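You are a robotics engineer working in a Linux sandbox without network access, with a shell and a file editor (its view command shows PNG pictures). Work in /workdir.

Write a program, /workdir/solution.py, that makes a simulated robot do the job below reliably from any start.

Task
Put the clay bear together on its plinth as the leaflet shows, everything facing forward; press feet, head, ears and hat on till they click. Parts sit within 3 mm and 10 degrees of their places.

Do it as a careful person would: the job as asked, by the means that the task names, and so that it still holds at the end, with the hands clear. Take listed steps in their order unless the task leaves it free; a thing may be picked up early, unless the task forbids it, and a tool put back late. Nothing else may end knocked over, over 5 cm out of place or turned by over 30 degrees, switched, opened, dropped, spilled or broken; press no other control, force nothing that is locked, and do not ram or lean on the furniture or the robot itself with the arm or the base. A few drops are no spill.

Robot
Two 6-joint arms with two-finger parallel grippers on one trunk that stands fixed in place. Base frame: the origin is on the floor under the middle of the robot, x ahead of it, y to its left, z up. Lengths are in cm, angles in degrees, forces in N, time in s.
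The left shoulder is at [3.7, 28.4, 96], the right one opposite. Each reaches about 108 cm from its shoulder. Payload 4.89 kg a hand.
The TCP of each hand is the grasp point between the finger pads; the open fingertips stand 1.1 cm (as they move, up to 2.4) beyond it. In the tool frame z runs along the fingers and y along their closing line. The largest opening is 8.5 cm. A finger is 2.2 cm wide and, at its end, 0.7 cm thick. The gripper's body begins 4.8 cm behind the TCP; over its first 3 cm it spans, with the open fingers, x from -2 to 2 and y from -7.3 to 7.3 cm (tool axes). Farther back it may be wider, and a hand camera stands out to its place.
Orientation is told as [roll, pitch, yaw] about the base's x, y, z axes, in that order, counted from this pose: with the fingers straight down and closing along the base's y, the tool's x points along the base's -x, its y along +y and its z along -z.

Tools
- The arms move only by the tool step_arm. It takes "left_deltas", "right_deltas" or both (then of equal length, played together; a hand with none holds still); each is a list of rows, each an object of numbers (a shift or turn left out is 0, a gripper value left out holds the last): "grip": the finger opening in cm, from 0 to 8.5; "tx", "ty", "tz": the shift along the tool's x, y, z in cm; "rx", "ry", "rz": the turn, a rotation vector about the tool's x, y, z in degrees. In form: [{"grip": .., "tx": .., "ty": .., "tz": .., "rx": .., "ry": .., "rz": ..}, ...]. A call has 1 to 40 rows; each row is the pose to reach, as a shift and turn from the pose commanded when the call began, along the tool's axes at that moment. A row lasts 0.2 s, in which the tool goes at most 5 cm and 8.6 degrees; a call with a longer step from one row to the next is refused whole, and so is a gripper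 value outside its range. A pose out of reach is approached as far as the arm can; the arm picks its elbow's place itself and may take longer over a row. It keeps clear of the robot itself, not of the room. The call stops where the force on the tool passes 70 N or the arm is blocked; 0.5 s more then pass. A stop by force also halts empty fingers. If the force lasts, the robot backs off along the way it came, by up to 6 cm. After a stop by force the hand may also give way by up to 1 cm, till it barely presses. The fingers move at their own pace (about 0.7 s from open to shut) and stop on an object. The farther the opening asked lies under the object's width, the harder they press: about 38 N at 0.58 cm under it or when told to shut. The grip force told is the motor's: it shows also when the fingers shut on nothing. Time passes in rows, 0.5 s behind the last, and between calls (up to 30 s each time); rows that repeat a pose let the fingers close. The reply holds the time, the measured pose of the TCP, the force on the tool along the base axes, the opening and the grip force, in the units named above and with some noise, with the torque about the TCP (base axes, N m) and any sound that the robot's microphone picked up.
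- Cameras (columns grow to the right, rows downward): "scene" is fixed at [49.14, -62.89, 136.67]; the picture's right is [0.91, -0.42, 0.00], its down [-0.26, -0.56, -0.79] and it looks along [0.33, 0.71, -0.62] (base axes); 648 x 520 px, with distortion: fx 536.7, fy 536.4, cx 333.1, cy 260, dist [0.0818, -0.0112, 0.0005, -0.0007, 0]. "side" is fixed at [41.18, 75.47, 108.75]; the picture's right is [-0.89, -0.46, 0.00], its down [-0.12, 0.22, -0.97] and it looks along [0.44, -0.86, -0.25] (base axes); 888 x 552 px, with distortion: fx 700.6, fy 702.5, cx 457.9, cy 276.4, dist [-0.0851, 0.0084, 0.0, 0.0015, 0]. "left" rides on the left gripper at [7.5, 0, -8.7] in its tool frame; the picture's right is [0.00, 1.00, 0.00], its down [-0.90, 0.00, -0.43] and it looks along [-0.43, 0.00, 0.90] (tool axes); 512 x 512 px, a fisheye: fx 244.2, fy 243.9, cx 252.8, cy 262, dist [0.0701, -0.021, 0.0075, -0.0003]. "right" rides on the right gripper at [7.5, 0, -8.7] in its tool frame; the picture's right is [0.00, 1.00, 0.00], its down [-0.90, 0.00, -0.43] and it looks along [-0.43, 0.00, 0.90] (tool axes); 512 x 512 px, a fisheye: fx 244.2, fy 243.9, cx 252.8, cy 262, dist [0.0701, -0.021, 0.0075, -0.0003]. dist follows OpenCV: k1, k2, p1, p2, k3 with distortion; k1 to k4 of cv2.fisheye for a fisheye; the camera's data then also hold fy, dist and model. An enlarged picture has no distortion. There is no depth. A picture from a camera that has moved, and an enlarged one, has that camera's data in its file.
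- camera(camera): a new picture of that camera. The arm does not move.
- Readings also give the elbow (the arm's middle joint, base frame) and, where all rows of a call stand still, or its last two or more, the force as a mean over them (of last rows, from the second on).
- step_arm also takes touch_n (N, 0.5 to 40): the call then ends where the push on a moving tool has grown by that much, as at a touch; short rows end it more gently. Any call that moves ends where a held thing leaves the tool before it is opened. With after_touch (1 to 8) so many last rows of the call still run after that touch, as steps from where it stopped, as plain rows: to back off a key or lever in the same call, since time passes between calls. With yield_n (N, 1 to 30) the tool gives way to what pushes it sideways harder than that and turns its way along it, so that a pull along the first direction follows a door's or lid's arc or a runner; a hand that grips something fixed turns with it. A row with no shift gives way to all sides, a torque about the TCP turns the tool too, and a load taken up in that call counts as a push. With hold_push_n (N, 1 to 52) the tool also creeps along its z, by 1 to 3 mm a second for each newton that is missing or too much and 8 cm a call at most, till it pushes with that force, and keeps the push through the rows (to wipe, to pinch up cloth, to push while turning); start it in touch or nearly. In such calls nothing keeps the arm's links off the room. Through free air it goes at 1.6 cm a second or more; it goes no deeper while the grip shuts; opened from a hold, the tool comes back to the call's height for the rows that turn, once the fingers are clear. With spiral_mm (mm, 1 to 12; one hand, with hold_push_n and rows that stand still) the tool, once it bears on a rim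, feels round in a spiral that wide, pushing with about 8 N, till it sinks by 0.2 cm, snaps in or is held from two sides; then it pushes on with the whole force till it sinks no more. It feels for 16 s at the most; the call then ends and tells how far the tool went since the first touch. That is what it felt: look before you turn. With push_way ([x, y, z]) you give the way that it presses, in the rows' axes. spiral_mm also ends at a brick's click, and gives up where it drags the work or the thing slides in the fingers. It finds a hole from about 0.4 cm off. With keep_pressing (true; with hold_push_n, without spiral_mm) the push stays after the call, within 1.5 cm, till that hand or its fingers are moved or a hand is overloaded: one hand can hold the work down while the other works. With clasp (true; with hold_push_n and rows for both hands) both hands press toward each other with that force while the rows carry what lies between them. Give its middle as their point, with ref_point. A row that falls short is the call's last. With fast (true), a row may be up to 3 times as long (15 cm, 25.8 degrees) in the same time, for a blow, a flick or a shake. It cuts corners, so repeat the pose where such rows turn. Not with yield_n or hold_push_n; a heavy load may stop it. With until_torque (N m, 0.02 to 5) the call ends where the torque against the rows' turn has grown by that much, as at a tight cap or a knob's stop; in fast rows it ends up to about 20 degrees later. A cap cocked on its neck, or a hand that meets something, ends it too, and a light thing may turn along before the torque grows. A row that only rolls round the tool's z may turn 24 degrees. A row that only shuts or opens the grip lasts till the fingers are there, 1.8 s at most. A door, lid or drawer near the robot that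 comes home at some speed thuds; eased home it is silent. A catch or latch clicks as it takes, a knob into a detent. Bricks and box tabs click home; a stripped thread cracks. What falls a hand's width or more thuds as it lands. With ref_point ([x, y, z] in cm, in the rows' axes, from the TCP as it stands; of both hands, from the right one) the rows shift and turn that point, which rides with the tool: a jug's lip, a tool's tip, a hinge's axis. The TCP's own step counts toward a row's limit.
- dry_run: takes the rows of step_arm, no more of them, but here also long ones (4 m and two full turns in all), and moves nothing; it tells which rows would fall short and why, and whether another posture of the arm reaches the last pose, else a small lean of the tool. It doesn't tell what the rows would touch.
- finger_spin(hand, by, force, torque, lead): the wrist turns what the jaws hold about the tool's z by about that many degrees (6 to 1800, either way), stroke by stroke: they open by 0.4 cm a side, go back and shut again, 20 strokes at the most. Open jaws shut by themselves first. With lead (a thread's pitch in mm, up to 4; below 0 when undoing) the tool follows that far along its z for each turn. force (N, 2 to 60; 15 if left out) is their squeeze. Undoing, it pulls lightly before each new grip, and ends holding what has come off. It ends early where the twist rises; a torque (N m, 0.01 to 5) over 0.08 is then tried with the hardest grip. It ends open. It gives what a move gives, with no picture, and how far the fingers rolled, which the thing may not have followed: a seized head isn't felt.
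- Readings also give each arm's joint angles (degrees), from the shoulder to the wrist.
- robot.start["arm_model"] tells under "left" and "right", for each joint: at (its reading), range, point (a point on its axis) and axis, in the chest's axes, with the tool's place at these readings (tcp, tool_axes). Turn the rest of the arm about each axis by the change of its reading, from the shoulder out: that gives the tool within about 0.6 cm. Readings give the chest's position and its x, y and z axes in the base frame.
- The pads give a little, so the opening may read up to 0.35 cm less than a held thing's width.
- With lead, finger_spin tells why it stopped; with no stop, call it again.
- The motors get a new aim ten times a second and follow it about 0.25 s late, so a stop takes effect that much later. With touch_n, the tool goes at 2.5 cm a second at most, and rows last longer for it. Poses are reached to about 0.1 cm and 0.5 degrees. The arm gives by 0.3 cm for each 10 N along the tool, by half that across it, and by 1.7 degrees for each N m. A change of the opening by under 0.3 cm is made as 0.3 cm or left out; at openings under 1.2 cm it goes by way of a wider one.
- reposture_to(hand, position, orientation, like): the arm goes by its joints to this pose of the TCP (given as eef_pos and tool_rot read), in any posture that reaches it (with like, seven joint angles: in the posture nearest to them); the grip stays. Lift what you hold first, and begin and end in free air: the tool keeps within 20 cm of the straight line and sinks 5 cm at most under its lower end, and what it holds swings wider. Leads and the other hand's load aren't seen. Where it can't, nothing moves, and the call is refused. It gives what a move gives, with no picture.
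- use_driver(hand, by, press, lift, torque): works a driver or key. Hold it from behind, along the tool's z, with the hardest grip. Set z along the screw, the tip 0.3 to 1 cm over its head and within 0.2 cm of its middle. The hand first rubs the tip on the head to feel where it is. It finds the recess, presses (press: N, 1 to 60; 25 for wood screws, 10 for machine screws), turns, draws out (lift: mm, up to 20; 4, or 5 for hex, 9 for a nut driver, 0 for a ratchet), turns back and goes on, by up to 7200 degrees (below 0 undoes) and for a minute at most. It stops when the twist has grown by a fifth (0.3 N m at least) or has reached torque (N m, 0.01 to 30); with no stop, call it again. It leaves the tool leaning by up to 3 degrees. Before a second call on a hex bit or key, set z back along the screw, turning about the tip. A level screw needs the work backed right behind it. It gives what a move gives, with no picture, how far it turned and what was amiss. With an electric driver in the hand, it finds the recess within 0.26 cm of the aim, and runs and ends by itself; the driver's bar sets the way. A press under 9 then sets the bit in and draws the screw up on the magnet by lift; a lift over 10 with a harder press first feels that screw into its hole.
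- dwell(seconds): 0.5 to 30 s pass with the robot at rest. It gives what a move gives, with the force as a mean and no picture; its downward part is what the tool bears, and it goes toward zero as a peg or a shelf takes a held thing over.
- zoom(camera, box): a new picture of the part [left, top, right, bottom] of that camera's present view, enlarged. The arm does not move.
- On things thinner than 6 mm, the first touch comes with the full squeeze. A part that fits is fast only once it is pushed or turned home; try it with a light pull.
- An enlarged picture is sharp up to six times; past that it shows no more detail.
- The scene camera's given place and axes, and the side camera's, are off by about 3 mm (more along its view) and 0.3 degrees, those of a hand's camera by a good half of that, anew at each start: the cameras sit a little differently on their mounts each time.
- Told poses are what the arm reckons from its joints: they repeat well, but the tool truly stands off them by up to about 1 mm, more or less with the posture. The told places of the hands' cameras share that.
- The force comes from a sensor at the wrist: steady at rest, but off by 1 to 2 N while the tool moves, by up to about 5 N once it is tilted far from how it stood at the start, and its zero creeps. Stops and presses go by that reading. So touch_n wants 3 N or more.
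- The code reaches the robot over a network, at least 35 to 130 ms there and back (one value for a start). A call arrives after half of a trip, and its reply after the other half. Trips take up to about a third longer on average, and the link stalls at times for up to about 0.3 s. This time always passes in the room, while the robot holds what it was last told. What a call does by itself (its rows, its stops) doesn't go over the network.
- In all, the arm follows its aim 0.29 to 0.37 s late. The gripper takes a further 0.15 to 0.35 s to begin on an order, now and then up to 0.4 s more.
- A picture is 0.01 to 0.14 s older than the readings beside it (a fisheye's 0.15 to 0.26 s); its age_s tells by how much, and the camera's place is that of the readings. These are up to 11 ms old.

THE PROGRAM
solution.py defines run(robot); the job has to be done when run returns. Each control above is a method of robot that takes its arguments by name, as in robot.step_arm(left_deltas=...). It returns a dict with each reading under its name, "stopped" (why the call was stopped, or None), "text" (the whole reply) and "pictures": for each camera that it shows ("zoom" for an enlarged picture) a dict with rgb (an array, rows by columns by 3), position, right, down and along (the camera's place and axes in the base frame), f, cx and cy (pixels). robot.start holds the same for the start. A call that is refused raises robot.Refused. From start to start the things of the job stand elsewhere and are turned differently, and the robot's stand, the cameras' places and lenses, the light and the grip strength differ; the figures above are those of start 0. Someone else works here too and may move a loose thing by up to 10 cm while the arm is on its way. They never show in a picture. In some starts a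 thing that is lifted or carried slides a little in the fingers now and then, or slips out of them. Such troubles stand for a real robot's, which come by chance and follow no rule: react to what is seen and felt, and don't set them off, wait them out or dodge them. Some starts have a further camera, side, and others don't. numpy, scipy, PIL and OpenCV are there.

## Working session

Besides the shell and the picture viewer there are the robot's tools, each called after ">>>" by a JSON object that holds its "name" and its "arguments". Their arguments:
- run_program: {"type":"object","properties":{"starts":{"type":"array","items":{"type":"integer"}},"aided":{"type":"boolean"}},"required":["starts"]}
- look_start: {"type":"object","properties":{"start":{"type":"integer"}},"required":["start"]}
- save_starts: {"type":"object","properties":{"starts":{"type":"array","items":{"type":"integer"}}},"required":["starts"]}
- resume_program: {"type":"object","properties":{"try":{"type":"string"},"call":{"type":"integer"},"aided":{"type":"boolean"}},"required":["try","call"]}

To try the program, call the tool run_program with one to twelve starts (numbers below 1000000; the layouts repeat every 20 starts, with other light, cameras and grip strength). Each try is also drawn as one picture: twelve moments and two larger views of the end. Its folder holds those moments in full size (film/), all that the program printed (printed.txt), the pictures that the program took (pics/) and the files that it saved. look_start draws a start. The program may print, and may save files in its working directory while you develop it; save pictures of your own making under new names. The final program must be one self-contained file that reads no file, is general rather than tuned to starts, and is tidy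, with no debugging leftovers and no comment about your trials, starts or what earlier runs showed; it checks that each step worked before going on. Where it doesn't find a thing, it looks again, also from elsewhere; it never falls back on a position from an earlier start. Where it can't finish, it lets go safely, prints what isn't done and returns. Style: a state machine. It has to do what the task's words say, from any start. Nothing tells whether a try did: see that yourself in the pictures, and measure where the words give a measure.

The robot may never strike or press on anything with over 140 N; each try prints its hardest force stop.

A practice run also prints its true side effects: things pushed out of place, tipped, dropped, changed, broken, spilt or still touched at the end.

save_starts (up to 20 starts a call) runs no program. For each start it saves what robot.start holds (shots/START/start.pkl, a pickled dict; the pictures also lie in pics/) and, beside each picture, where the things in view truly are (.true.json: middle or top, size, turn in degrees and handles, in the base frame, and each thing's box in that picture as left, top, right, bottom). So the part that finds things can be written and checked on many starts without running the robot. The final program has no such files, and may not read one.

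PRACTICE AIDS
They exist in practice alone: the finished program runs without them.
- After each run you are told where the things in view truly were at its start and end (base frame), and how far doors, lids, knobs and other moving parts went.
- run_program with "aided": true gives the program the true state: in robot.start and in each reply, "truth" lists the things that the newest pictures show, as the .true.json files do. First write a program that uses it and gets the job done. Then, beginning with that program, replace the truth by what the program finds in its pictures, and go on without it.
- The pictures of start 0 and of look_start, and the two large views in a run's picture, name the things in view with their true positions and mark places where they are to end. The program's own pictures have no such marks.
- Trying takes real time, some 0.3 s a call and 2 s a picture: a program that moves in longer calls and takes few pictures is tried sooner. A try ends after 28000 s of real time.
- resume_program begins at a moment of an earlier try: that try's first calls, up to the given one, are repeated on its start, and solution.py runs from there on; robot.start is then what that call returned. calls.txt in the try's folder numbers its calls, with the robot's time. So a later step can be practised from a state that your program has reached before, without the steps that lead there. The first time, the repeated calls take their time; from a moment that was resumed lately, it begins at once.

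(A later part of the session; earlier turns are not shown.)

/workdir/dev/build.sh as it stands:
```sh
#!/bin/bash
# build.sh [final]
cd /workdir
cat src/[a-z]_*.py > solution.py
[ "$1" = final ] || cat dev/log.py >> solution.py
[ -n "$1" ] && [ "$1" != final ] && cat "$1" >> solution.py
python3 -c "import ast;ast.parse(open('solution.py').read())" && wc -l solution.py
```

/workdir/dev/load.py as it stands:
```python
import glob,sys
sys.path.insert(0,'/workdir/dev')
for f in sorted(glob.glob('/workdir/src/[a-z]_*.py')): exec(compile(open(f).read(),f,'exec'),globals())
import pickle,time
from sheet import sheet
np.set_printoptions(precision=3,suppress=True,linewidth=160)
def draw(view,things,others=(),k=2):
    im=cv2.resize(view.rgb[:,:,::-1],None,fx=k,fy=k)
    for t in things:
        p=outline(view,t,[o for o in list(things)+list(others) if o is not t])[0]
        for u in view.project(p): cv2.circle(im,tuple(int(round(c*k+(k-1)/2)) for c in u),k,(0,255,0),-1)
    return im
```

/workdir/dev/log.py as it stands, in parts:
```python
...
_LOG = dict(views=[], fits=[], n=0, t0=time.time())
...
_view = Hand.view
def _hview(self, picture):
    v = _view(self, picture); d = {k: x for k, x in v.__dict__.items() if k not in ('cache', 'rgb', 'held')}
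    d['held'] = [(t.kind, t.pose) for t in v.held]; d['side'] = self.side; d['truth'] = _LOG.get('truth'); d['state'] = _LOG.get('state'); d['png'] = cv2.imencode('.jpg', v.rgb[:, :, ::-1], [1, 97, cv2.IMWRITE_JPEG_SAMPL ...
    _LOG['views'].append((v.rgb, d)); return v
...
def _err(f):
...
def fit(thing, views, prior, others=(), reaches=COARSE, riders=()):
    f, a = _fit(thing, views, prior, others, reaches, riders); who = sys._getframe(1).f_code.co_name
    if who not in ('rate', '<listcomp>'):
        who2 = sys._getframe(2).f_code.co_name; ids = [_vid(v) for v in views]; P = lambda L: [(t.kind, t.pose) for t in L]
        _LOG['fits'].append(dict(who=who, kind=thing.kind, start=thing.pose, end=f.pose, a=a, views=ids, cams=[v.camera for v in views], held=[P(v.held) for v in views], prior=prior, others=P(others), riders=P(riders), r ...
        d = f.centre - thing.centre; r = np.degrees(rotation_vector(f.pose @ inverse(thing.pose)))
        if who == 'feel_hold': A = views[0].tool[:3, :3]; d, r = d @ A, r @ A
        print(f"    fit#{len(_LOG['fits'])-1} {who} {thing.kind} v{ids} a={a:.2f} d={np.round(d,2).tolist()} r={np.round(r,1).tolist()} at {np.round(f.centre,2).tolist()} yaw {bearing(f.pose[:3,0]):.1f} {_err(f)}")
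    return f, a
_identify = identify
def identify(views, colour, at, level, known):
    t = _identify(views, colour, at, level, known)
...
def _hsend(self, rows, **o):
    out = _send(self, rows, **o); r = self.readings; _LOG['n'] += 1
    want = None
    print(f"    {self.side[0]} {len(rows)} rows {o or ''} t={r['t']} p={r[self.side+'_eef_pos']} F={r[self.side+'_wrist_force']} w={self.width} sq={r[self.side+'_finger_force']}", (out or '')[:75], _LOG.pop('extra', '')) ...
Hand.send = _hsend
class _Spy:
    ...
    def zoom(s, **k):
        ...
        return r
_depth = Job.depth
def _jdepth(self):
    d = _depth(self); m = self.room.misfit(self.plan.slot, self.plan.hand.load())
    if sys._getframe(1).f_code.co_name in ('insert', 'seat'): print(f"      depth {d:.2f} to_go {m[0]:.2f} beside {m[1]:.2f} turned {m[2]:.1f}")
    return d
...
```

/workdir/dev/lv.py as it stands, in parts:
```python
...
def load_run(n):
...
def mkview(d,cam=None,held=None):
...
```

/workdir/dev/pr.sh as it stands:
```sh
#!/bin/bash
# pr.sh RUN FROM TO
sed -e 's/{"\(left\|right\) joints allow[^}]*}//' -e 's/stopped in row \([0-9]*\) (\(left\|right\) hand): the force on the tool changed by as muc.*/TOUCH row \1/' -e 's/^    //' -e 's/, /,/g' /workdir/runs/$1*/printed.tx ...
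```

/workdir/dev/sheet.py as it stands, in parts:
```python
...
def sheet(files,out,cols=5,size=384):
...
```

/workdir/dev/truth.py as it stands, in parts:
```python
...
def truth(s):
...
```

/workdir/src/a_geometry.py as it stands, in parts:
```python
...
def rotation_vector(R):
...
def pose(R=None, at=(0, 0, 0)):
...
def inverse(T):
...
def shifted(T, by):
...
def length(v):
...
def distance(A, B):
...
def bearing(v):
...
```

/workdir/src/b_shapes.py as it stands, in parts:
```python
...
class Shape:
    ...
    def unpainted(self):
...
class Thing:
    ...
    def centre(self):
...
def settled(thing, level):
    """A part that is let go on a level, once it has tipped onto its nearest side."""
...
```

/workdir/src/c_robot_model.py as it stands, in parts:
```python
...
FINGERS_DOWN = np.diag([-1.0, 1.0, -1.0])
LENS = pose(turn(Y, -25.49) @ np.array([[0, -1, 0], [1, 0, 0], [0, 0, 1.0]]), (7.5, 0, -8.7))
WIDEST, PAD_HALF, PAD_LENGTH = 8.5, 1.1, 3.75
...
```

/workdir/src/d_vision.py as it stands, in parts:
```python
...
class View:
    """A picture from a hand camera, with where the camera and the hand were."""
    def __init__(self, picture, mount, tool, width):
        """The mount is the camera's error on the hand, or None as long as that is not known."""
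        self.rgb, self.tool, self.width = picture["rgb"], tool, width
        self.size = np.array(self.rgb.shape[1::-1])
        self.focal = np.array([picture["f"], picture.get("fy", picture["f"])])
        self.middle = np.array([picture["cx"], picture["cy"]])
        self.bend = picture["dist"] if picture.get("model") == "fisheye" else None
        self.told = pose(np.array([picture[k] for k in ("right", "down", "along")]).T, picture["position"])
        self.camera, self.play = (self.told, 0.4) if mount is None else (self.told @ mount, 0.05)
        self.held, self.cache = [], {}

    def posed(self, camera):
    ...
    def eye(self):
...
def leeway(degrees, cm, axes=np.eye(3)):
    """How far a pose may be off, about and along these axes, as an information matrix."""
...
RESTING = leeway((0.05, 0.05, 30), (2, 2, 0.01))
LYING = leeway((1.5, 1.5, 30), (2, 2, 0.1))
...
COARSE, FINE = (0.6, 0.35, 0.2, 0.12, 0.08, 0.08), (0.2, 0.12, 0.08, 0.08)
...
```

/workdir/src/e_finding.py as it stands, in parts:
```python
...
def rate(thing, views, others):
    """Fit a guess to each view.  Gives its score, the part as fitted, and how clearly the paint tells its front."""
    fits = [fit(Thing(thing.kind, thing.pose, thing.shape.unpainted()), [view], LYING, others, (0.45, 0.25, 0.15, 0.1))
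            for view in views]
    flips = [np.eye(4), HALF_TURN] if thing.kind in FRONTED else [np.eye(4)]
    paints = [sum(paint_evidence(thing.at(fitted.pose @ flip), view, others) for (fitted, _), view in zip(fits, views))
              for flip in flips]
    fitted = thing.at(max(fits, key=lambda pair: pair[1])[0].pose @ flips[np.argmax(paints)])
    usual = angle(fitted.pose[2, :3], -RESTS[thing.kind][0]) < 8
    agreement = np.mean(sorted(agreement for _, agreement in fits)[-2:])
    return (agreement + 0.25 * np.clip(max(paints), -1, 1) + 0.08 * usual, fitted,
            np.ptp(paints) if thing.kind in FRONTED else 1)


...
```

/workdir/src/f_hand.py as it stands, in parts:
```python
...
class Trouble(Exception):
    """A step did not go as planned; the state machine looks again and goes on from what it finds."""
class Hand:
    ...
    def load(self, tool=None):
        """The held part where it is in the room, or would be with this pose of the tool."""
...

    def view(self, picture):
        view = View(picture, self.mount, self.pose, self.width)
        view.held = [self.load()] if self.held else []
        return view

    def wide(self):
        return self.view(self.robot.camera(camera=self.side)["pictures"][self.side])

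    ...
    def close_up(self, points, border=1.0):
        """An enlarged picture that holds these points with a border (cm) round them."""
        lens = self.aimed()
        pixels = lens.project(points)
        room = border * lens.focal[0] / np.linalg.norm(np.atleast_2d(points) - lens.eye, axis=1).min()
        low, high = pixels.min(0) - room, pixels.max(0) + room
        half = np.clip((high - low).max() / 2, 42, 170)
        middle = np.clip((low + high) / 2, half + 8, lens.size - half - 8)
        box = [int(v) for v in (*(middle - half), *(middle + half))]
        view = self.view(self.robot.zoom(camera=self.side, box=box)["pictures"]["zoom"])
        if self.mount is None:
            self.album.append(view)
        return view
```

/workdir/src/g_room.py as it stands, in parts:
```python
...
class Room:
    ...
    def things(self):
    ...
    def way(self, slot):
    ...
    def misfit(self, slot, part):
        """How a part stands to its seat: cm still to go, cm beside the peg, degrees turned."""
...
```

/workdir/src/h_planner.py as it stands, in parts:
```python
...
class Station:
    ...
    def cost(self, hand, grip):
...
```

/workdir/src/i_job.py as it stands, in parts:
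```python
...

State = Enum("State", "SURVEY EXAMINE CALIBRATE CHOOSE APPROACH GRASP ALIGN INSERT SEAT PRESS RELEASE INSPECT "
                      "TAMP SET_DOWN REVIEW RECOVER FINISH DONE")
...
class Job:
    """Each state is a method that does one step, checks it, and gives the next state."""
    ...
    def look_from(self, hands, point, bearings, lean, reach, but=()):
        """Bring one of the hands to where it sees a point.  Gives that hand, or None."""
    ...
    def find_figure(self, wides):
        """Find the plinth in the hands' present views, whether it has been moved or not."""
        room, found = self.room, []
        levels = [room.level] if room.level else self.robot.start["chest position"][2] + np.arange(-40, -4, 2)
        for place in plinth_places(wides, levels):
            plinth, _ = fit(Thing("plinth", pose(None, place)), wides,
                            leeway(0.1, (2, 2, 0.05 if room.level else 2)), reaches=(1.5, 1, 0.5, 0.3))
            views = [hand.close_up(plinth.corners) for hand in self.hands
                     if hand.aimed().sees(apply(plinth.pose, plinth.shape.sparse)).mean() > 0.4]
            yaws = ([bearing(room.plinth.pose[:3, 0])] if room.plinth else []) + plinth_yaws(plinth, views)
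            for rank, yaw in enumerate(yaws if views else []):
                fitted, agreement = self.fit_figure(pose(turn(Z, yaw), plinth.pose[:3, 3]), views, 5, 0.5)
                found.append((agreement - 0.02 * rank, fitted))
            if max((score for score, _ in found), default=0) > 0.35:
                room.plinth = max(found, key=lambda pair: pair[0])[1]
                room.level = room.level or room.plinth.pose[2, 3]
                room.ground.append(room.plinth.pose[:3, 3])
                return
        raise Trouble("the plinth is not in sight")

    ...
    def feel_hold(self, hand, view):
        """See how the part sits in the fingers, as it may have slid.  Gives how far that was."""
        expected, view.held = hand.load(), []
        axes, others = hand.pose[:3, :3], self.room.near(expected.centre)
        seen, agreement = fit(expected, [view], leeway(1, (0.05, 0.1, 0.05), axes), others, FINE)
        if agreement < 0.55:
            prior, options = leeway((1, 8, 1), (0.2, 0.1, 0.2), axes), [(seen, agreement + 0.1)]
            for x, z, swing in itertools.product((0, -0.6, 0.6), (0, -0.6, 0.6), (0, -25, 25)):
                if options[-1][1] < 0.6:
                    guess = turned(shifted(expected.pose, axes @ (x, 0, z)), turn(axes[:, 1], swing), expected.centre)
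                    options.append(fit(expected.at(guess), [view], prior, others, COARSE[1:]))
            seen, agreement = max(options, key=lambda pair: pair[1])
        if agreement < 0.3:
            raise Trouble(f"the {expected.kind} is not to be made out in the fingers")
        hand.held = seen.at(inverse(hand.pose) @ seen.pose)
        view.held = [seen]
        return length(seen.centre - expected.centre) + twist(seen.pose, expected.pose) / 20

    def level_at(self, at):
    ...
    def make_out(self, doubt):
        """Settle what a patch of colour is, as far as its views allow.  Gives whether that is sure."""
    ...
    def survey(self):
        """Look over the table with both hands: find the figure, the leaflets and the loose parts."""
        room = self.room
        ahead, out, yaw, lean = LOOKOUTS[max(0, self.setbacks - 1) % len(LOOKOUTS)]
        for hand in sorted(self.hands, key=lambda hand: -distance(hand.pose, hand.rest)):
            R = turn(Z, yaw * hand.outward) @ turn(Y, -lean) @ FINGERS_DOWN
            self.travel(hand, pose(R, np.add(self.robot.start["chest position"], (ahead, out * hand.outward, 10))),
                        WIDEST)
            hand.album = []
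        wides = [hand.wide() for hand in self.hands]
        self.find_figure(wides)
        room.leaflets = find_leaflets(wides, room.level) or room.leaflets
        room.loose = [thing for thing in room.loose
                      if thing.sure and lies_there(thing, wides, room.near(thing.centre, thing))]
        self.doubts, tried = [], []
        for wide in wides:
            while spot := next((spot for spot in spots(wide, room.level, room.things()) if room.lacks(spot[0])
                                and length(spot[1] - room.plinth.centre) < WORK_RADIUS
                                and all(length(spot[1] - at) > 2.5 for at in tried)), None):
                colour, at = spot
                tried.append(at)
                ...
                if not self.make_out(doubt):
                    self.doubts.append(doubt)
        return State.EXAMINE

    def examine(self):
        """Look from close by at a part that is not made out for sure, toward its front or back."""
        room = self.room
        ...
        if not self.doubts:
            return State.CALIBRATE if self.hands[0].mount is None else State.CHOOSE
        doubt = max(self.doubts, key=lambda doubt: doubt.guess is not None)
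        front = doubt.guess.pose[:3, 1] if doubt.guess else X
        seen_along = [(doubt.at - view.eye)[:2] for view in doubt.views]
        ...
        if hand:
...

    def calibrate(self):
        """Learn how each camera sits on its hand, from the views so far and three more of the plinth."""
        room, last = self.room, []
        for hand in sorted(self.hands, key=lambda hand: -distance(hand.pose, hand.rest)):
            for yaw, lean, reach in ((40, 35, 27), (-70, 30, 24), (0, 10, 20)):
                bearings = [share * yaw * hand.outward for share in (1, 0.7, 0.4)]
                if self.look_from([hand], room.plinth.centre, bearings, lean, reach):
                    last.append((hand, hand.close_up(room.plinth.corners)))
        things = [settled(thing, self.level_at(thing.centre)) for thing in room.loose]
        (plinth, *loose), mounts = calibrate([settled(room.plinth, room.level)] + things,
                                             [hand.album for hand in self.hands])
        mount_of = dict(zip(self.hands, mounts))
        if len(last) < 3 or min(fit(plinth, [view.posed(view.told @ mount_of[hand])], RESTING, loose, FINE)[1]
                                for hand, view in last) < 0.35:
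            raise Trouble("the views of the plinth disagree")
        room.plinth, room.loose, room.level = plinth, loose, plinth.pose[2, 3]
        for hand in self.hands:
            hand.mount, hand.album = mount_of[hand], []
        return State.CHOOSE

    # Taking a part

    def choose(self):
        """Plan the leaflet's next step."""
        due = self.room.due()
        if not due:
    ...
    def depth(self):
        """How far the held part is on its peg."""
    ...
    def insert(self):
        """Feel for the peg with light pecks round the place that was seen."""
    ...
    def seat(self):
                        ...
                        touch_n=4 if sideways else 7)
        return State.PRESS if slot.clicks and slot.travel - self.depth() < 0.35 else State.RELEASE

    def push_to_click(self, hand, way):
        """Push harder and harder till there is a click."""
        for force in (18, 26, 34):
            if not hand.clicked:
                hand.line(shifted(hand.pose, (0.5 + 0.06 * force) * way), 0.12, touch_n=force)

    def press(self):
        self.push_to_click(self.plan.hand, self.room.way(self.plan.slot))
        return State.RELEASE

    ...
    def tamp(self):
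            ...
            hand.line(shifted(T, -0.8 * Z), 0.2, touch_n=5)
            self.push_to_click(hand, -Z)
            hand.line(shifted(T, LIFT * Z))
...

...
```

```bash
cd /workdir && cat > /tmp/a.py <<'EOF'
exec(open('/workdir/dev/c1.py').read().split("if __name__")[0])
vs,fits=load_run('009'); things=[t for t in map(true_thing,truth(1)) if t and t.centre[1]>-45]
things.sort(key=lambda t:t.kind!='plinth')
L2=pose(LENS[:3,:3],(7.507,0,-8.726))
def mk(d,mode,M=np.eye(4),held=None):
    v=mkview(d,held=held)
    if mode: v.told=pose(v.told[:3,:3],(v.tool@L2)[:3,3])
    v.camera=v.told@M; return v
for mode in (0,1):
    alb=[[mk(d,mode) for d in vs[:36] if d['side']==s and d['bend'] is None] for s in('left','right')]
    T,M=calibrate(things,alb); print('mode',mode,'level',T[0].pose[2,3].round(2),'mean off',np.mean([a.centre-b.centre for a,b in zip(T,things)],0).round(2))
    for m in M: print('  ',m[:3,3].round(2),np.degrees(rotation_vector(m)).round(2))
    out=[]
    for f in fits:
        if f['who']=='fit_figure' and len(f['views'])==1 and 36<f['views'][0]<81:
            d=vs[f['views'][0]]; v=mk(d,mode,M[d['side']=='right'],f['held'][0]); st=shifted(f['end'],(T[0].pose[2,3]-f['end'][2,3])*Z)
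            R=[Thing(k,st@inverse(f['start'])@P) for k,P in f['riders']]
            g,a=fit(Thing('plinth',st),[v],f['prior'],(),FINE,R); t=[x for x in d['truth'] if 'plinth' in x['name']][0]
            out.append((d['side'][0],round(bearing(d['tool'][:3,0])),*(g.centre-t['centre'])[:2].round(2).tolist()))
    print(out); print('std',np.std([o[2:] for o in out],0))
EOF
python3 /tmp/a.py
```

```text
mode 0 level 73.55 mean off [ 0.09 -0.05  0.05]
   [-0.09  0.01  0.08] [0.33 0.08 0.22]
   [ 0.26  0.05 -0.27] [-0.11  0.27  0.05]
[('r', 179, 0.05, -0.08), ('r', 179, 0.06, -0.09), ('l', 179, 0.06, -0.03), ('l', 180, 0.08, -0.04), ('l', 90, 0.06, 0.11), ('l', 89, 0.04, 0.13), ('l', 89, 0.08, 0.14), ('l', 89, 0.05, 0.06), ('l', 89, 0.02, 0.16), ('l', -90, 0.24, 0.02), ('l', -90, 0.25, 0.08), ('l', -90, 0.25, 0.04), ('l', 0, 0.22, 0.18), ('l', 0, 0.21, 0.18), ('r', 90, 0.15, -0.09), ('r', 91, 0.15, -0.2)]
std [0.082 0.111]
mode 1 level 73.48 mean off [ 0.05 -0.04 -0.02]
   [-0.02  0.02  0.11] [0.34 0.07 0.2 ]
   [ 0.17  0.08 -0.24] [-0.05  0.29  0.03]
[('r', 179, 0.02, -0.05), ('r', 179, 0.06, -0.05), ('l', 179, 0.04, -0.05), ('l', 180, 0.06, -0.06), ('l', 90, 0.05, 0.01), ('l', 89, 0.07, 0.02), ('l', 89, 0.1, 0.02), ('l', 89, 0.05, -0.02), ('l', 89, 0.07, 0.04), ('l', -90, 0.12, -0.09), ('l', -90, 0.12, -0.04), ('l', -90, 0.12, -0.0), ('l', 0, 0.15, 0.07), ('l', 0, 0.16, 0.08), ('r', 90, 0.02, 0.01), ('r', 91, 0.04, -0.07)]
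std [0.043 0.049]
```

```bash
cd /workdir && ls runs/009_start1/film | tail -5; python3 - <<'EOF'
import cv2
im=cv2.imread('/workdir/runs/009_start1/film.png'); print(im.shape)
h,w=im.shape[:2]; cv2.imwrite('/workdir/view/s.png',im[int(h*0.6):])
EOF
dev/pr.sh 009 475 520 | grep "rows {'touch_n': 7\|depth\|judge" | cut -c1-120
```

```text
07_436s.png
08_603s.png
09_794s.png
10_887s.png
11_1015s.png
(1000, 1280, 3)
  depth 1.28 to_go 0.72 beside 0.08 turned 1.3
r 13 rows {'touch_n': 7} t=436.2 p=[67.31,-4.0,86.14] F=[-2.4,1.9,0.5] w=4.6 sq=37.4 TOUCH row 5
  depth 1.32 to_go 0.68 beside 0.08 turned 1.4
  judge head [0.67,0.06,1.34]
  depth 1.35 to_go 0.65 beside 0.11 turned 1.5
r 13 rows {'touch_n': 7} t=457.9 p=[67.28,-4.4,86.02] F=[-0.6,-0.4,0.1] w=4.6 sq=36.9 TOUCH row 6
  depth 1.37 to_go 0.63 beside 0.11 turned 1.5
  judge head [0.61,0.03,1.66]
```

View /workdir/view/s.png

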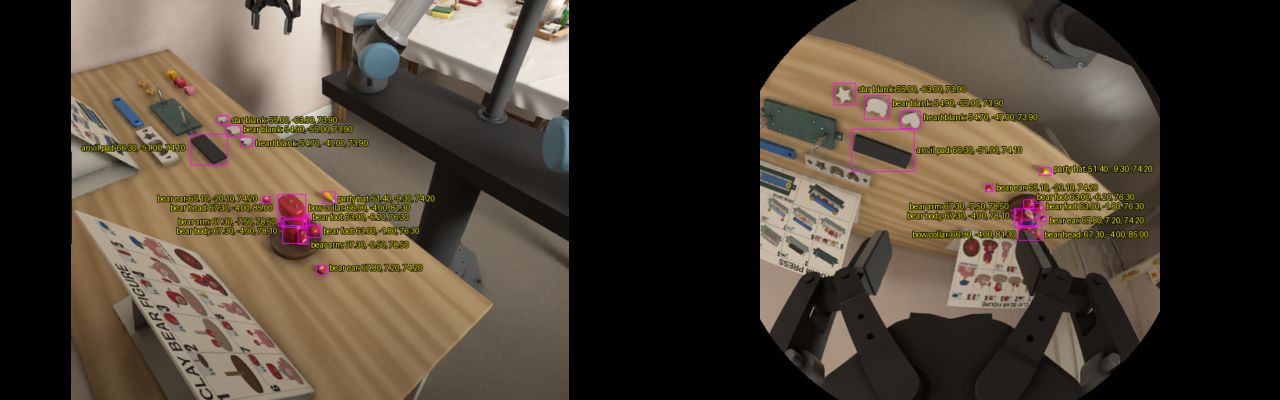

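```bash
cd /workdir && cat > dev/ed.py <<'EOF'
class F:
    def __init__(s,name):
        import glob
        s.p=name if '/' in name else glob.glob(f'/workdir/src/{name}_*.py')[0]; s.s=open(s.p).read()
    def rep(s,a,b):
        assert s.s.count(a)==1,(a,s.s.count(a)); s.s=s.s.replace(a,b); s.save(); return s
    def between(s,a,b,new):
        assert s.s.count(a)==1,(a,s.s.count(a)); i=s.s.index(a); j=s.s.index(b,i) if b else len(s.s); s.s=s.s[:i]+new+s.s[j:]; s.save(); return s
    def save(s): open(s.p,'w').write(s.s)
EOF
python3 - <<'EOF'
import sys; sys.path.insert(0,'/workdir/dev')
from ed import F
F('c').rep("(7.5, 0, -8.7))","(7.5, 0, -8.73))")
F('d').rep('''        self.told = pose(np.array([picture[k] for k in ("right", "down", "along")]).T, picture["position"])
        self.camera, self.play = (self.told, 0.4) if mount is None else (self.told @ mount, 0.05)
        self.held, self.cache = [], {}
''','''        self.told = pose(np.array([picture[k] for k in ("right", "down", "along")]).T, (tool @ LENS)[:3, 3])
        self.camera, self.play = self.told, 0.4
        self.held, self.cache = [], {}
        if mount is not None:
            self.correct(mount)

    def correct(self, mount):
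        self.camera, self.play = self.told @ mount, 0.05
''')
F('e').rep('''    fits = [fit(Thing(thing.kind, thing.pose, thing.shape.unpainted()), [view], LYING, others, (0.45, 0.25, 0.15, 0.1))
            for view in views]
''','''    plain = Thing(thing.kind, thing.pose, thing.shape.unpainted())
    fits = [fit(plain, [view], leeway((1.5, 1.5, 30), (2, 2, view.play)), others, (0.45, 0.25, 0.15, 0.1))
            for view in views]
''')
F('f').rep('''    def view(self, picture):
        view = View(picture, self.mount, self.pose, self.width)
''','''    def view(self, reply, name):
        self.readings.update(reply)
        view = View(reply["pictures"][name], self.mount, self.pose, self.width)
''').rep('''self.view(self.robot.camera(camera=self.side)["pictures"][self.side])''','''self.view(self.robot.camera(camera=self.side), self.side)''').rep('''self.view(self.robot.zoom(camera=self.side, box=box)["pictures"]["zoom"])''','''self.view(self.robot.zoom(camera=self.side, box=box), "zoom")''')
f=F('i')
f.rep('"SURVEY EXAMINE CALIBRATE CHOOSE','"SURVEY CALIBRATE EXAMINE CHOOSE')
f.rep('''                    self.doubts.append(doubt)
        return State.EXAMINE
''','''                    self.doubts.append(doubt)
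        return State.CALIBRATE if self.hands[0].mount is None else State.EXAMINE
''')
i=f.s.index('    def calibrate(self):'); j=f.s.index('    # Taking a part'); f.s=f.s[:i]+f.s[j:]
f.rep('''    def examine(self):''','''    def calibrate(self):
        """Learn how each camera sits on its hand, from the views so far and three more of the plinth."""
        room, views = self.room, []
        for hand in sorted(self.hands, key=lambda hand: -distance(hand.pose, hand.rest)):
            for yaw, lean, reach in ((40, 35, 27), (-70, 30, 24), (0, 10, 20)):
                bearings = [share * yaw * hand.outward for share in (1, 0.7, 0.4)]
                if self.look_from([hand], room.plinth.centre, bearings, lean, reach):
                    views.append(hand.close_up(room.plinth.corners))
        things = [settled(thing, self.level_at(thing.centre)) for thing in room.loose]
        (plinth, *things), mounts = calibrate([settled(room.plinth, room.level)] + things,
                                              [hand.album for hand in self.hands])
        for hand, mount in zip(self.hands, mounts):
            for view in hand.album:
                view.correct(mount)
        if len(views) < 3 or min(fit(plinth, [view], RESTING, things, FINE)[1] for view in views) < 0.35:
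            raise Trouble("the views of the plinth disagree")
        room.plinth, room.level = plinth, plinth.pose[2, 3]
        for hand, mount in zip(self.hands, mounts):
            hand.mount, hand.album = mount, []
        for old, new in zip(room.loose, things):
            old.pose = new.pose
        self.doubts = [doubt for doubt in self.doubts if not self.make_out(doubt)]
        return State.EXAMINE

    def examine(self):''')
f.rep('''            return State.CALIBRATE if self.hands[0].mount is None else State.CHOOSE
        doubt = max(self.doubts, key=lambda doubt: doubt.guess is not None)
''','''            return State.CHOOSE
        doubt = min(self.doubts, key=lambda doubt: (doubt.guess is None, length(doubt.at - room.plinth.centre)))
''')
f.rep('''        if agreement < 0.55:
            prior, options = leeway((1, 8, 1), (0.2, 0.1, 0.2), axes), [(seen, agreement + 0.1)]
            for x, z, swing in itertools.product((0, -0.6, 0.6), (0, -0.6, 0.6), (0, -25, 25)):
                if options[-1][1] < 0.6:
''','''        if agreement < 0.45:
            prior, options = leeway((1, 8, 1), (0.2, 0.1, 0.2), axes), [(seen, agreement + 0.08)]
            for swing, x, z in itertools.product((0, -20, 20), (0, -0.5, 0.5), (0, 0.5, -0.5)):
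                if max(score for _, score in options) < 0.55:
''')
f.rep('''        return State.PRESS if slot.clicks and slot.travel - self.depth() < 0.35 else State.RELEASE
''','''        return State.PRESS if slot.clicks else State.RELEASE
''')
f.rep('''    def push_to_click(self, hand, way):
        """Push harder and harder till there is a click."""
        for force in (18, 26, 34):
            if not hand.clicked:
                hand.line(shifted(hand.pose, (0.5 + 0.06 * force) * way), 0.12, touch_n=force)

    def press(self):
        self.push_to_click(self.plan.hand, self.room.way(self.plan.slot))
''','''    def push_to_click(self, hand, way, to_go):
        """Push harder and harder till there is a click."""
        seated = shifted(hand.pose, to_go * way)
        for force in (18, 26, 34):
            if not hand.clicked:
                hand.line(shifted(seated, (0.4 + 0.06 * force) * way), 0.12, touch_n=force)

    def press(self):
        slot = self.plan.slot
        self.push_to_click(self.plan.hand, self.room.way(slot), slot.travel - self.depth())
''')
f.rep("self.push_to_click(hand, -Z)","self.push_to_click(hand, -Z, self.room.misfit(slot, part)[0])")
f.rep('''                found.append((agreement - 0.02 * rank, fitted))
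''','''                unmoved = room.plinth and distance(fitted.pose, room.plinth.pose) < 0.6
                found.append((agreement - 0.02 * rank + 0.15 * bool(unmoved), fitted))
''')
f=F('/workdir/dev/log.py')
f.rep('''def _hview(self, picture):
    v = _view(self, picture);''','''def _hview(self, reply, name):
    v = _view(self, reply, name);''')
f.between("        if who == 'feel_hold': A","    return f, a",'''        if who == 'feel_hold': A = views[0].tool[:3, :3]; d, r = d @ A, r @ A
        line = f"    #{len(_LOG['fits'])-1} {who2 if who == '<genexpr>' else who} {thing.kind} v{ids} a={a:.2f} d={np.round(d,2).tolist()} r={np.round(r,1).tolist()} yaw {bearing(f.pose[:3,0]):.1f} {_err(f)}"
        if who == 'feel_hold': _LOG.setdefault('hold', []).append((a, line))
        elif who != 'plinth_yaws': print(line)
''')
f.rep('''_depth = Job.depth''','''_feel = Job.feel_hold
def _jfeel(self, hand, view):
    _LOG['hold'] = []; old = hand.load()
    try: return _feel(self, hand, view)
    finally:
        H = _LOG['hold']; print(H[0][1])
        if len(H) > 1: print(f"      searched {len(H)}: best {max(H[1:])[1].strip()} net {np.round((hand.load().centre - old.centre) @ hand.pose[:3, :3], 2).tolist()}")
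Job.feel_hold = _jfeel
_depth = Job.depth''')
f.rep("in ('insert', 'seat')","in ('insert', 'press')")
f.rep('''p={r[self.side+'_eef_pos']}''','''p={r[self.side+'_eef_pos']}''')
EOF
cat > dev/pr.sh <<'EOF'
#!/bin/bash
# pr.sh RUN FROM TO [all]
sed -n "$2,$3p" /workdir/runs/$1*/printed.txt | sed -e 's/stopped in row \([0-9]*\) (\(left\|right\) hand): the force on the tool changed by as m.\{0,12\}/TOUCH\1/' -e 's/^ *//' -e 's/, /,/g' -e "s/{'touch_n': \([0-9]*\)}/T\1/" -e 's/ rows / /' -e 's/ t=[0-9.]*//' -e 's/-\?0\.0\([],]\)/0\1/g' -e 's/\([[,=-]\)0\./\1./g' -e 's/ real [0-9]*s//' | { [ -n "$4" ] && cat || grep -v "^[lr] [0-9]*  p=.*[0-9] *$\|^\["; } | cut -c1-170
EOF
cat > dev/sum.sh <<'EOF'
#!/bin/bash
for r in "$@"; do echo "== $(basename $(ls -d /workdir/runs/$r*))"; grep -n "^[a-z_]*: \|END\|mm short\|restage\|Traceback\|Error\|Not done\|searched" /workdir/runs/$r*/printed.txt | sed -e 's/ cost.*//' -e 's/searched.*net/searched net/' | cut -c1-110 | head -${N:-25}; done
EOF
chmod +x dev/*.sh; dev/build.sh
```

```text
2177 solution.py
```

>>> {"name": "run_program", "arguments": {"starts": [1,2,3], "aided": true}}

```text
start 1: the program ran to its end; ended at 1842 s after 960 calls; force stops 0; side effects: none; picture: runs/010_start1/film.png
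truly, at the start (base frame, cm): bear body middle [57.1, 15.8, 76.3], turned -59.0 degrees; bear arm middle [66.5, 25.9, 75.5], turned -74.0 degrees; bear arm middle [79.3, 4.1, 75.5], turned -55.0 degrees; bow collar middle [49.2, -1.3, 74.0], turned 64.0 degrees; bear foot middle [53.0, -18.7, 74.5], turned -121.0 degrees; bear foot middle [47.0, 7.3, 74.5], turned -110.0 degrees; bear head middle [73.8, -29.0, 76.1], turned -147.0 degrees; bear ear middle [67.8, 7.2, 74.2], turned -69.0 degrees; bear ear middle [65.1, -20.1, 74.2], turned 52.0 degrees; party hat middle [51.4, -9.3, 74.2], turned 150.0 degrees; heart blank middle [54.7, -47.0, 73.9], turned -90.0 degrees; anvil pad middle [66.3, -51.0, 74.1], turned -90.0 degrees; bear blank middle [54.9, -55.0, 73.9], turned -90.0 degrees; star blank middle [55.0, -63.0, 73.9], turned -90.0 degrees; round plinth middle [66.8, -4.0, 78.7], turned -90.0 degrees; die plate middle [77.8, -62.5, 74.2], turned -90.0 degrees
truly, at the end (base frame, cm): bear body middle [67.4, -4.0, 78.1], turned -90.0 degrees; bear arm middle [67.4, -7.5, 78.5], turned 90.0 degrees; bear arm middle [67.4, -0.5, 78.5], turned 88.0 degrees; bow collar middle [66.9, -4.0, 81.3], turned -90.0 degrees; bear foot middle [63.1, -6.2, 76.3], turned -89.0 degrees; bear foot middle [63.1, -1.8, 76.3], turned -90.0 degrees; bear head middle [67.4, -4.0, 84.4], turned -91.0 degrees; bear ear middle [67.4, -6.2, 87.4], turned 99.0 degrees; bear ear middle [67.4, -2.0, 87.4], turned 90.0 degrees; party hat middle [51.4, -9.3, 74.2], turned 150.0 degrees; heart blank middle [54.7, -47.0, 73.9], turned -90.0 degrees; bear blank middle [54.9, -55.0, 73.9], turned -90.0 degrees; star blank middle [55.0, -63.0, 73.9], turned -90.0 degrees; anvil pad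 middle [66.3, -51.0, 74.1], turned -90.0 degrees
 #2252 fit_figure plinth v[453, 454] a=0.20 d=[0.06, 0.1, -0.0] r=[-0.0, 0.0, 1.3] yaw -110.7 ERR [0.03, -0.06, -0.16] y-90t0
    #2253 fit_figure plinth v[453, 454] a=0.20 d=[0.06, 0.1, -0.0] r=[0.0, 0.0, 0.7] yaw -131.3 ERR [0.03, -0.06, -0.16] y-90t0
    #2254 find_leaflets leaflet v[451, 452] a=0.75 d=[0.56, -0.31, 0.02] r=[0.0, 0.0, -0.7] yaw -86.7 ERR [-2.51, -0.23, -0.16] y-87t0
    #2255 find_leaflets leaflet v[451, 452] a=0.68 d=[0.42, -0.77, 0.06] r=[-0.1, 0.1, 0.8] yaw -89.2 ERR [-2.63, -80.67, -0.13] y-87t0
[examine] real 2327s
[choose] real 2327s
choose: no ear in sight
[recover] real 2327s
[survey] real 2327s
    l 8 rows  t=1824.2 p=[59.94, 36.02, 105.98] F=[1.0, -1.5, -0.9] w=8.51 sq=0.0  
    r 8 rows  t=1826.8 p=[60.05, -36.02, 106.02] F=[-0.6, 0.0, -0.1] w=8.51 sq=0.2  
    #2256 find_figure plinth v[455, 456] a=0.50 d=[0.06, -0.18, -0.01] r=[-0.0, -0.0, -0.0] yaw -0.0 ERR [0.06, -0.18, -0.16] y-90t0
    #2259 fit_figure plinth v[457, 458] a=0.45 d=[-0.02, 0.14, 0.0] r=[-0.0, -0.0, 0.0] yaw -90.1 
    #2260 fit_figure plinth v[457, 458] a=0.48 d=[-0.02, 0.14, -0.0] r=[-0.0, -0.1, 7.9] yaw -90.1 
    #2261 fit_figure plinth v[457, 458] a=0.46 d=[-0.03, 0.14, 0.0] r=[-0.0, -0.0, -4.0] yaw -90.0 
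    #2262 fit_figure plinth v[457, 458] a=0.17 d=[-0.02, 0.11, -0.0] r=[0.0, 0.0, -8.1] yaw -82.1 
    #2263 fit_figure plinth v[457, 458] a=0.17 d=[-0.02, 0.12, -0.0] r=[0.0, -0.0, 1.0] yaw -109.0 
    #2264 fit_figure plinth v[457, 458] a=0.16 d=[-0.03, 0.11, -0.0] r=[0.0, -0.0, 0.9] yaw -11.1 
    #2265 fit_figure plinth v[457, 458] a=0.15 d=[-0.04, 0.1, -0.0] r=[-0.0, -0.0, -1.2] yaw -27.2 
    #2266 find_leaflets leaflet v[455, 456] a=0.65 d=[-0.15, -0.28, -0.03] r=[-0.0, 0.0, -0.6] yaw -86.6 
    #2267 find_leaflets leaflet v[455, 456] a=0.66 d=[0.29, 0.12, 0.02] r=[-0.0, 0.0, -0.1] yaw -90.1 
    identify yellow [51.8, -10.4, 74.4] v[] -> None
[examine] real 2337s
    l 10 rows  t=1832.5 p=[44.02, 42.08, 108.04] F=[0.7, -1.4, -0.9] w=8.51 sq=0.1  
    r 15 rows  t=1836.2 p=[45.2, -9.4, 86.39] F=[-0.4, -1.0, -0.8] w=8.51 sq=0.1  
    identify yellow [51.8, -10.4, 74.4] v[459] -> ('hat', True, [51.6, -9.4, 74.1], [-0.0, 1.0, 0.2], 7)
[examine] real 2343s
[choose] real 2343s
choose: no ear in sight
[finish] real 2343s
Not done: left ear, hat
    r 19 rows  t=1840.8 p=[43.95, -41.94, 108.06] F=[-0.9, -0.4, -1.0] w=8.51 sq=0.0  
    l 3 rows  t=1842.1 p=[43.96, 42.0, 108.02] F=[0.8, -1.5, -1.2] w=8.51 sq=0.1  
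END troubles 17 mounted 8 real 2347

start 2: the program ran to its end; ended at 597 s after 274 calls; force stops 0; side effects: none; picture: runs/010_start2/film.png
truly, at the start (base frame, cm): bear body middle [72.1, 15.3, 76.3], turned 160.0 degrees; bear arm middle [65.9, -2.0, 75.5], turned -17.0 degrees; bear arm middle [90.5, 18.8, 75.5], turned 141.0 degrees; bow collar middle [77.5, -17.8, 74.0], turned 143.0 degrees; bear foot middle [74.0, 22.9, 74.5], turned 163.0 degrees; bear foot middle [92.7, 23.7, 74.5], turned 76.0 degrees; bear head middle [66.6, -29.3, 76.1], turned -101.0 degrees; bear ear middle [70.1, -21.2, 74.2], turned -176.0 degrees; bear ear middle [63.8, 11.1, 74.2], turned -102.0 degrees; party hat middle [71.3, -9.1, 74.2], turned 12.0 degrees; heart blank middle [69.7, -42.0, 73.9], turned -90.0 degrees
truly, at the end (base frame, cm): bear body middle [82.3, 1.0, 78.1], turned -90.0 degrees; bear arm middle [82.3, 4.5, 78.5], turned -90.0 degrees; bear arm middle [82.3, -2.5, 78.5], turned 90.0 degrees; bow collar middle [81.9, 1.0, 81.3], turned -90.0 degrees; bear foot middle [78.0, 3.2, 76.3], turned -90.0 degrees; bear foot middle [78.0, -1.2, 76.3], turned -91.0 degrees; bear head middle [82.3, 1.0, 84.4], turned -90.0 degrees; bear ear middle [82.4, 3.1, 87.4], turned 96.0 degrees; bear ear middle [82.4, -1.1, 87.4], turned 90.0 degrees; party hat middle [82.4, 1.0, 88.2], turned -101.0 degrees; heart blank middle [69.7, -42.0, 73.9], turned -90.0 degrees; bear blank middle [69.9, -50.0, 73.9], turned -90.0 degrees
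 -0.01, -0.01] y-90t0
    #427 measure body v[105, 106] a=0.45 d=[0.01, 0.02, 0.02] r=[0.8, -0.2, 0.5] yaw -89.6 ERR [0.05, -0.01, -0.01] y-90t0
    #428 measure arm v[105, 106] a=0.67 d=[0.1, 0.02, -0.09] r=[-0.4, 0.3, -0.4] yaw -90.6 ERR [0.08, -0.01, -0.03] y90t2
    #429 measure arm v[105, 106] a=0.66 d=[0.08, 0.02, -0.1] r=[-0.4, 1.4, -0.4] yaw -90.7 ERR [0.08, -0.01, -0.03] y90t2
    #430 measure arm v[105, 106] a=0.78 d=[0.06, 0.06, -0.11] r=[0.5, -0.9, 0.9] yaw -88.8 ERR [0.07, -0.02, -0.07] y-90t0
    #431 measure arm v[105, 106] a=0.77 d=[0.03, 0.02, -0.14] r=[0.9, -1.1, 2.7] yaw -87.5 ERR [0.06, -0.01, -0.06] y-90t0
    #432 measure collar v[105, 106] a=0.45 d=[0.01, -0.0, 0.01] r=[-0.6, 0.7, -0.5] yaw -90.5 ERR [0.02, -0.04, 0.02] y-90t0
    #433 measure collar v[105, 106] a=0.39 d=[-0.0, -0.0, -0.03] r=[-0.5, 1.6, -0.3] yaw -90.4 ERR [0.01, -0.04, -0.01] y-90t0
    #434 measure head v[105, 106] a=0.75 d=[0.02, -0.02, -0.01] r=[0.1, 0.2, -0.3] yaw -89.9 ERR [0.08, -0.03, 0.03] y-90t0
    #435 measure head v[105, 106] a=0.76 d=[0.04, 0.0, 0.02] r=[-0.3, 0.7, 0.1] yaw -90.0 ERR [0.08, -0.03, 0.03] y-90t0
    #436 measure ear v[105, 106] a=0.73 d=[-0.0, -0.02, -0.01] r=[-0.9, 0.2, 0.2] yaw -89.6 ERR [-0.0, -0.03, -0.0] y90t0
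    #437 measure ear v[105, 106] a=0.76 d=[-0.01, -0.03, -0.0] r=[-0.8, 0.5, 0.2] yaw -89.5 ERR [-0.01, -0.03, -0.0] y90t0
    #438 measure ear v[105, 106] a=0.66 d=[0.03, 0.02, -0.01] r=[-0.4, 1.0, 1.3] yaw -83.2 ERR [0.01, -0.0, -0.02] y96t0
    #439 measure ear v[105, 106] a=0.68 d=[0.02, -0.01, 0.02] r=[0.3, 0.1, 6.4] yaw -83.2 ERR [-0.0, 0.0, -0.01] y96t0
    #440 measure hat v[105, 106] a=0.37 d=[0.01, -0.03, 0.03] r=[-0.1, 0.9, 0.4] yaw -88.9 ERR [0.0, -0.01, 0.08] y-101t0
    #441 measure hat v[105, 106] a=0.38 d=[0.01, -0.03, 0.02] r=[-0.2, 0.8, -0.3] yaw -90.0 ERR [-0.0, -0.01, 0.07] y-101t0
      judge left foot [-0.01, 0.01, 1.37]
      judge right foot [-0.02, 0.02, 0.53]
      judge body [0.02, 0.06, 0.92]
      judge left arm [-0.03, 0.07, 1.72]
      judge right arm [0.01, 0.11, 1.25]
      judge collar [-0.0, 0.01, 1.0]
      judge head [0.02, 0.01, 0.78]
      judge left ear [0.04, 0.04, 1.61]
      judge right ear [0.03, 0.07, 6.76]
      judge hat [0.05, 0.02, 1.37]
[finish] real 717s
The bear is put together.
    l 24 rows  t=595.5 p=[43.87, 42.01, 107.73] F=[2.1, 1.1, 0.3] w=8.51 sq=0.1  
    r 3 rows  t=597.0 p=[43.94, -41.94, 108.06] F=[-0.4, 1.0, 0.5] w=8.51 sq=0.1  
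END troubles 1 mounted 10 real 721

start 3: the program ran to its end; ended at 1392 s after 789 calls; force stops 0; side effects: none; picture: runs/010_start3/film.png
truly, at the start (base frame, cm): bear body middle [70.1, 16.6, 76.3], turned 144.0 degrees; bear arm middle [59.4, -9.4, 75.5], turned -162.0 degrees; bear arm middle [55.0, 28.4, 75.5], turned 172.0 degrees; bow collar middle [54.6, -26.3, 74.0], turned 36.0 degrees; bear foot middle [72.4, 35.6, 74.5], turned -178.0 degrees; bear foot middle [55.7, 18.8, 74.5], turned -174.0 degrees; bear head middle [75.2, -19.9, 76.1], turned -96.0 degrees; bear ear middle [67.9, -10.6, 74.2], turned -107.0 degrees; bear ear middle [75.9, -12.2, 74.2], turned -66.0 degrees; party hat middle [62.4, -29.8, 74.2], turned 10.0 degrees; round plinth middle [71.8, 1.0, 78.7], turned -90.0 degrees; heart blank middle [59.7, -42.0, 73.9], turned -90.0 degrees
truly, at the end (base frame, cm): bear body middle [72.2, 1.0, 78.1], turned -90.0 degrees; bear arm middle [72.2, -2.5, 78.5], turned -90.0 degrees; bear arm middle [72.2, 4.5, 78.5], turned 90.0 degrees; bow collar middle [71.8, 1.0, 81.3], turned -89.0 degrees; bear foot middle [67.9, -1.2, 76.3], turned -90.0 degrees; bear foot middle [67.9, 3.2, 76.3], turned -89.0 degrees; bear head middle [72.2, 1.0, 84.4], turned -88.0 degrees; bear ear middle [72.1, 3.1, 87.4], turned 95.0 degrees; bear ear middle [72.3, -1.1, 87.4], turned 91.0 degrees; party hat middle [72.2, 1.0, 88.2], turned -109.0 degrees; heart blank middle [59.7, -42.0, 73.9], turned -90.0 degrees; bear blank middle [59.9, -50.0, 73.9], turned -90.0 degrees; star blank middle [60.0, -58.0, 73.9], turned -90.0 degrees; anvil pad middle [71.3, -46.0, 74.1], turned -90.0 degrees
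0
    #1762 measure body v[415, 416] a=0.46 d=[-0.03, -0.0, 0.04] r=[0.7, 0.3, -0.0] yaw -89.8 ERR [0.02, 0.05, -0.08] y-90t0
    #1763 measure arm v[415, 416] a=0.67 d=[0.02, 0.03, -0.05] r=[-0.4, -0.6, -0.8] yaw -90.8 ERR [0.03, 0.09, -0.06] y-90t1
    #1764 measure arm v[415, 416] a=0.67 d=[0.02, 0.03, -0.04] r=[-0.6, -0.0, -1.3] yaw -91.3 ERR [0.03, 0.09, -0.06] y-90t1
    #1765 measure arm v[415, 416] a=0.60 d=[-0.03, -0.0, -0.03] r=[1.1, -2.6, 1.2] yaw -88.5 ERR [-0.02, 0.03, -0.07] y90t2
    #1766 measure arm v[415, 416] a=0.65 d=[-0.03, -0.03, -0.04] r=[1.0, -3.2, 1.4] yaw -88.5 ERR [-0.02, 0.03, -0.06] y90t2
    #1767 measure collar v[415, 416] a=0.33 d=[0.02, 0.01, 0.04] r=[0.1, 1.6, 0.3] yaw -89.0 ERR [0.03, 0.06, -0.02] y-89t0
    #1768 measure collar v[415, 416] a=0.28 d=[0.01, 0.01, 0.04] r=[-0.4, 1.6, 0.1] yaw -89.6 ERR [0.03, 0.06, -0.02] y-89t0
    #1769 measure head v[415, 416] a=0.58 d=[-0.0, -0.01, -0.02] r=[-1.0, 0.2, 0.1] yaw -87.7 ERR [0.05, 0.02, -0.03] y-88t0
    #1770 measure head v[415, 416] a=0.57 d=[0.0, -0.03, 0.05] r=[-0.3, 0.2, 1.7] yaw -88.0 ERR [0.04, 0.03, -0.02] y-88t0
    #1771 measure ear v[415, 416] a=0.83 d=[0.01, 0.03, 0.01] r=[-0.6, 1.2, -0.5] yaw -89.3 ERR [0.0, 0.04, -0.08] y91t0
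    #1772 measure ear v[415, 416] a=0.80 d=[-0.01, 0.03, 0.0] r=[-1.1, 1.0, -1.7] yaw -89.4 ERR [0.03, 0.03, -0.09] y91t0
    #1773 measure ear v[415, 416] a=0.66 d=[-0.04, 0.0, -0.08] r=[0.9, 0.9, -0.7] yaw -86.0 ERR [0.06, 0.01, -0.11] y95t0
    #1774 measure ear v[415, 416] a=0.72 d=[-0.03, 0.01, -0.07] r=[0.7, 1.4, 1.2] yaw -86.6 ERR [0.05, 0.0, -0.11] y95t0
    #1775 measure hat v[415, 416] a=0.39 d=[-0.03, 0.0, 0.01] r=[-0.6, -0.8, -0.8] yaw -88.2 ERR [0.02, -0.01, 0.01] y-109t0
    #1776 measure hat v[415, 416] a=0.34 d=[-0.04, 0.01, 0.01] r=[-0.8, -0.9, 0.3] yaw -87.4 ERR [0.02, -0.01, 0.01] y-109t0
      judge left foot [0.02, 0.03, 1.14]
      judge right foot [0.06, 0.01, 0.81]
      judge body [0.04, 0.05, 0.72]
      judge left arm [-0.04, 0.02, 1.08]
      judge right arm [-0.04, 0.09, 3.77]
      judge collar [0.03, 0.01, 1.77]
      judge head [0.04, 0.05, 2.07]
      judge left ear [0.04, 0.06, 2.12]
      judge right ear [0.02, 0.05, 2.35]
      judge hat [0.07, 0.08, 0.84]
[finish] real 1889s
The bear is put together.
    l 21 rows  t=1390.2 p=[44.07, 41.98, 108.11] F=[0.0, 1.3, 1.5] w=8.48 sq=0.1  
    r 3 rows  t=1391.5 p=[44.02, -42.05, 108.05] F=[-0.6, -0.4, 0.8] w=8.52 sq=0.1  
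END troubles 7 mounted 10 real 1893
```

```bash
cd /workdir && cat > /tmp/a.py <<'EOF'
exec(open('/workdir/dev/lv.py').read())
vs,fits=load_run('010_start2')
ids=[i for i,d in enumerate(vs) if d['held'] and d['held'][0][0]=='ear']
print(len(vs),ids,[ (i,vs[i]['state']) for i in range(len(vs)-22,len(vs))])
ims=[mkview(vs[i]).rgb[:,:,::-1].copy() for i in (ids[0],ids[1],len(vs)-2,len(vs)-1)]
import os
f=cv2.imread('/workdir/runs/010_start2/film.png'); cv2.imwrite('/tmp/f.png',f[600:])
sheet(ims,'/workdir/view/s.png',4,400)
a=cv2.imread('/workdir/view/s.png'); b=cv2.resize(f[600:],(1600,500)); cv2.imwrite('/workdir/view/s.png',np.vstack([a,b]))
EOF
python3 /tmp/a.py; ls runs/010_start2/film
```

```text
107 [71, 73, 75, 76, 78, 80, 89, 90, 94, 95] [(85, 'survey'), (86, 'survey'), (87, 'approach'), (88, 'grasp'), (89, 'align'), (90, 'align'), (91, 'inspect'), (92, 'approach'), (93, 'grasp'), (94, 'align'), (95, 'align'), (96, 'inspect'), (97, 'approach'), (98, 'grasp'), (99, 'set_down'), (100, 'approach'), (101, 'grasp'), (102, 'align'), (103, 'align'), (104, 'inspect'), (105, 'review'), (106, 'review')]
00_0s.png
01_33s.png
02_62s.png
03_87s.png
04_118s.png
05_153s.png
06_200s.png
07_248s.png
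08_312s.png
09_390s.png
10_486s.png
11_597s.png
```

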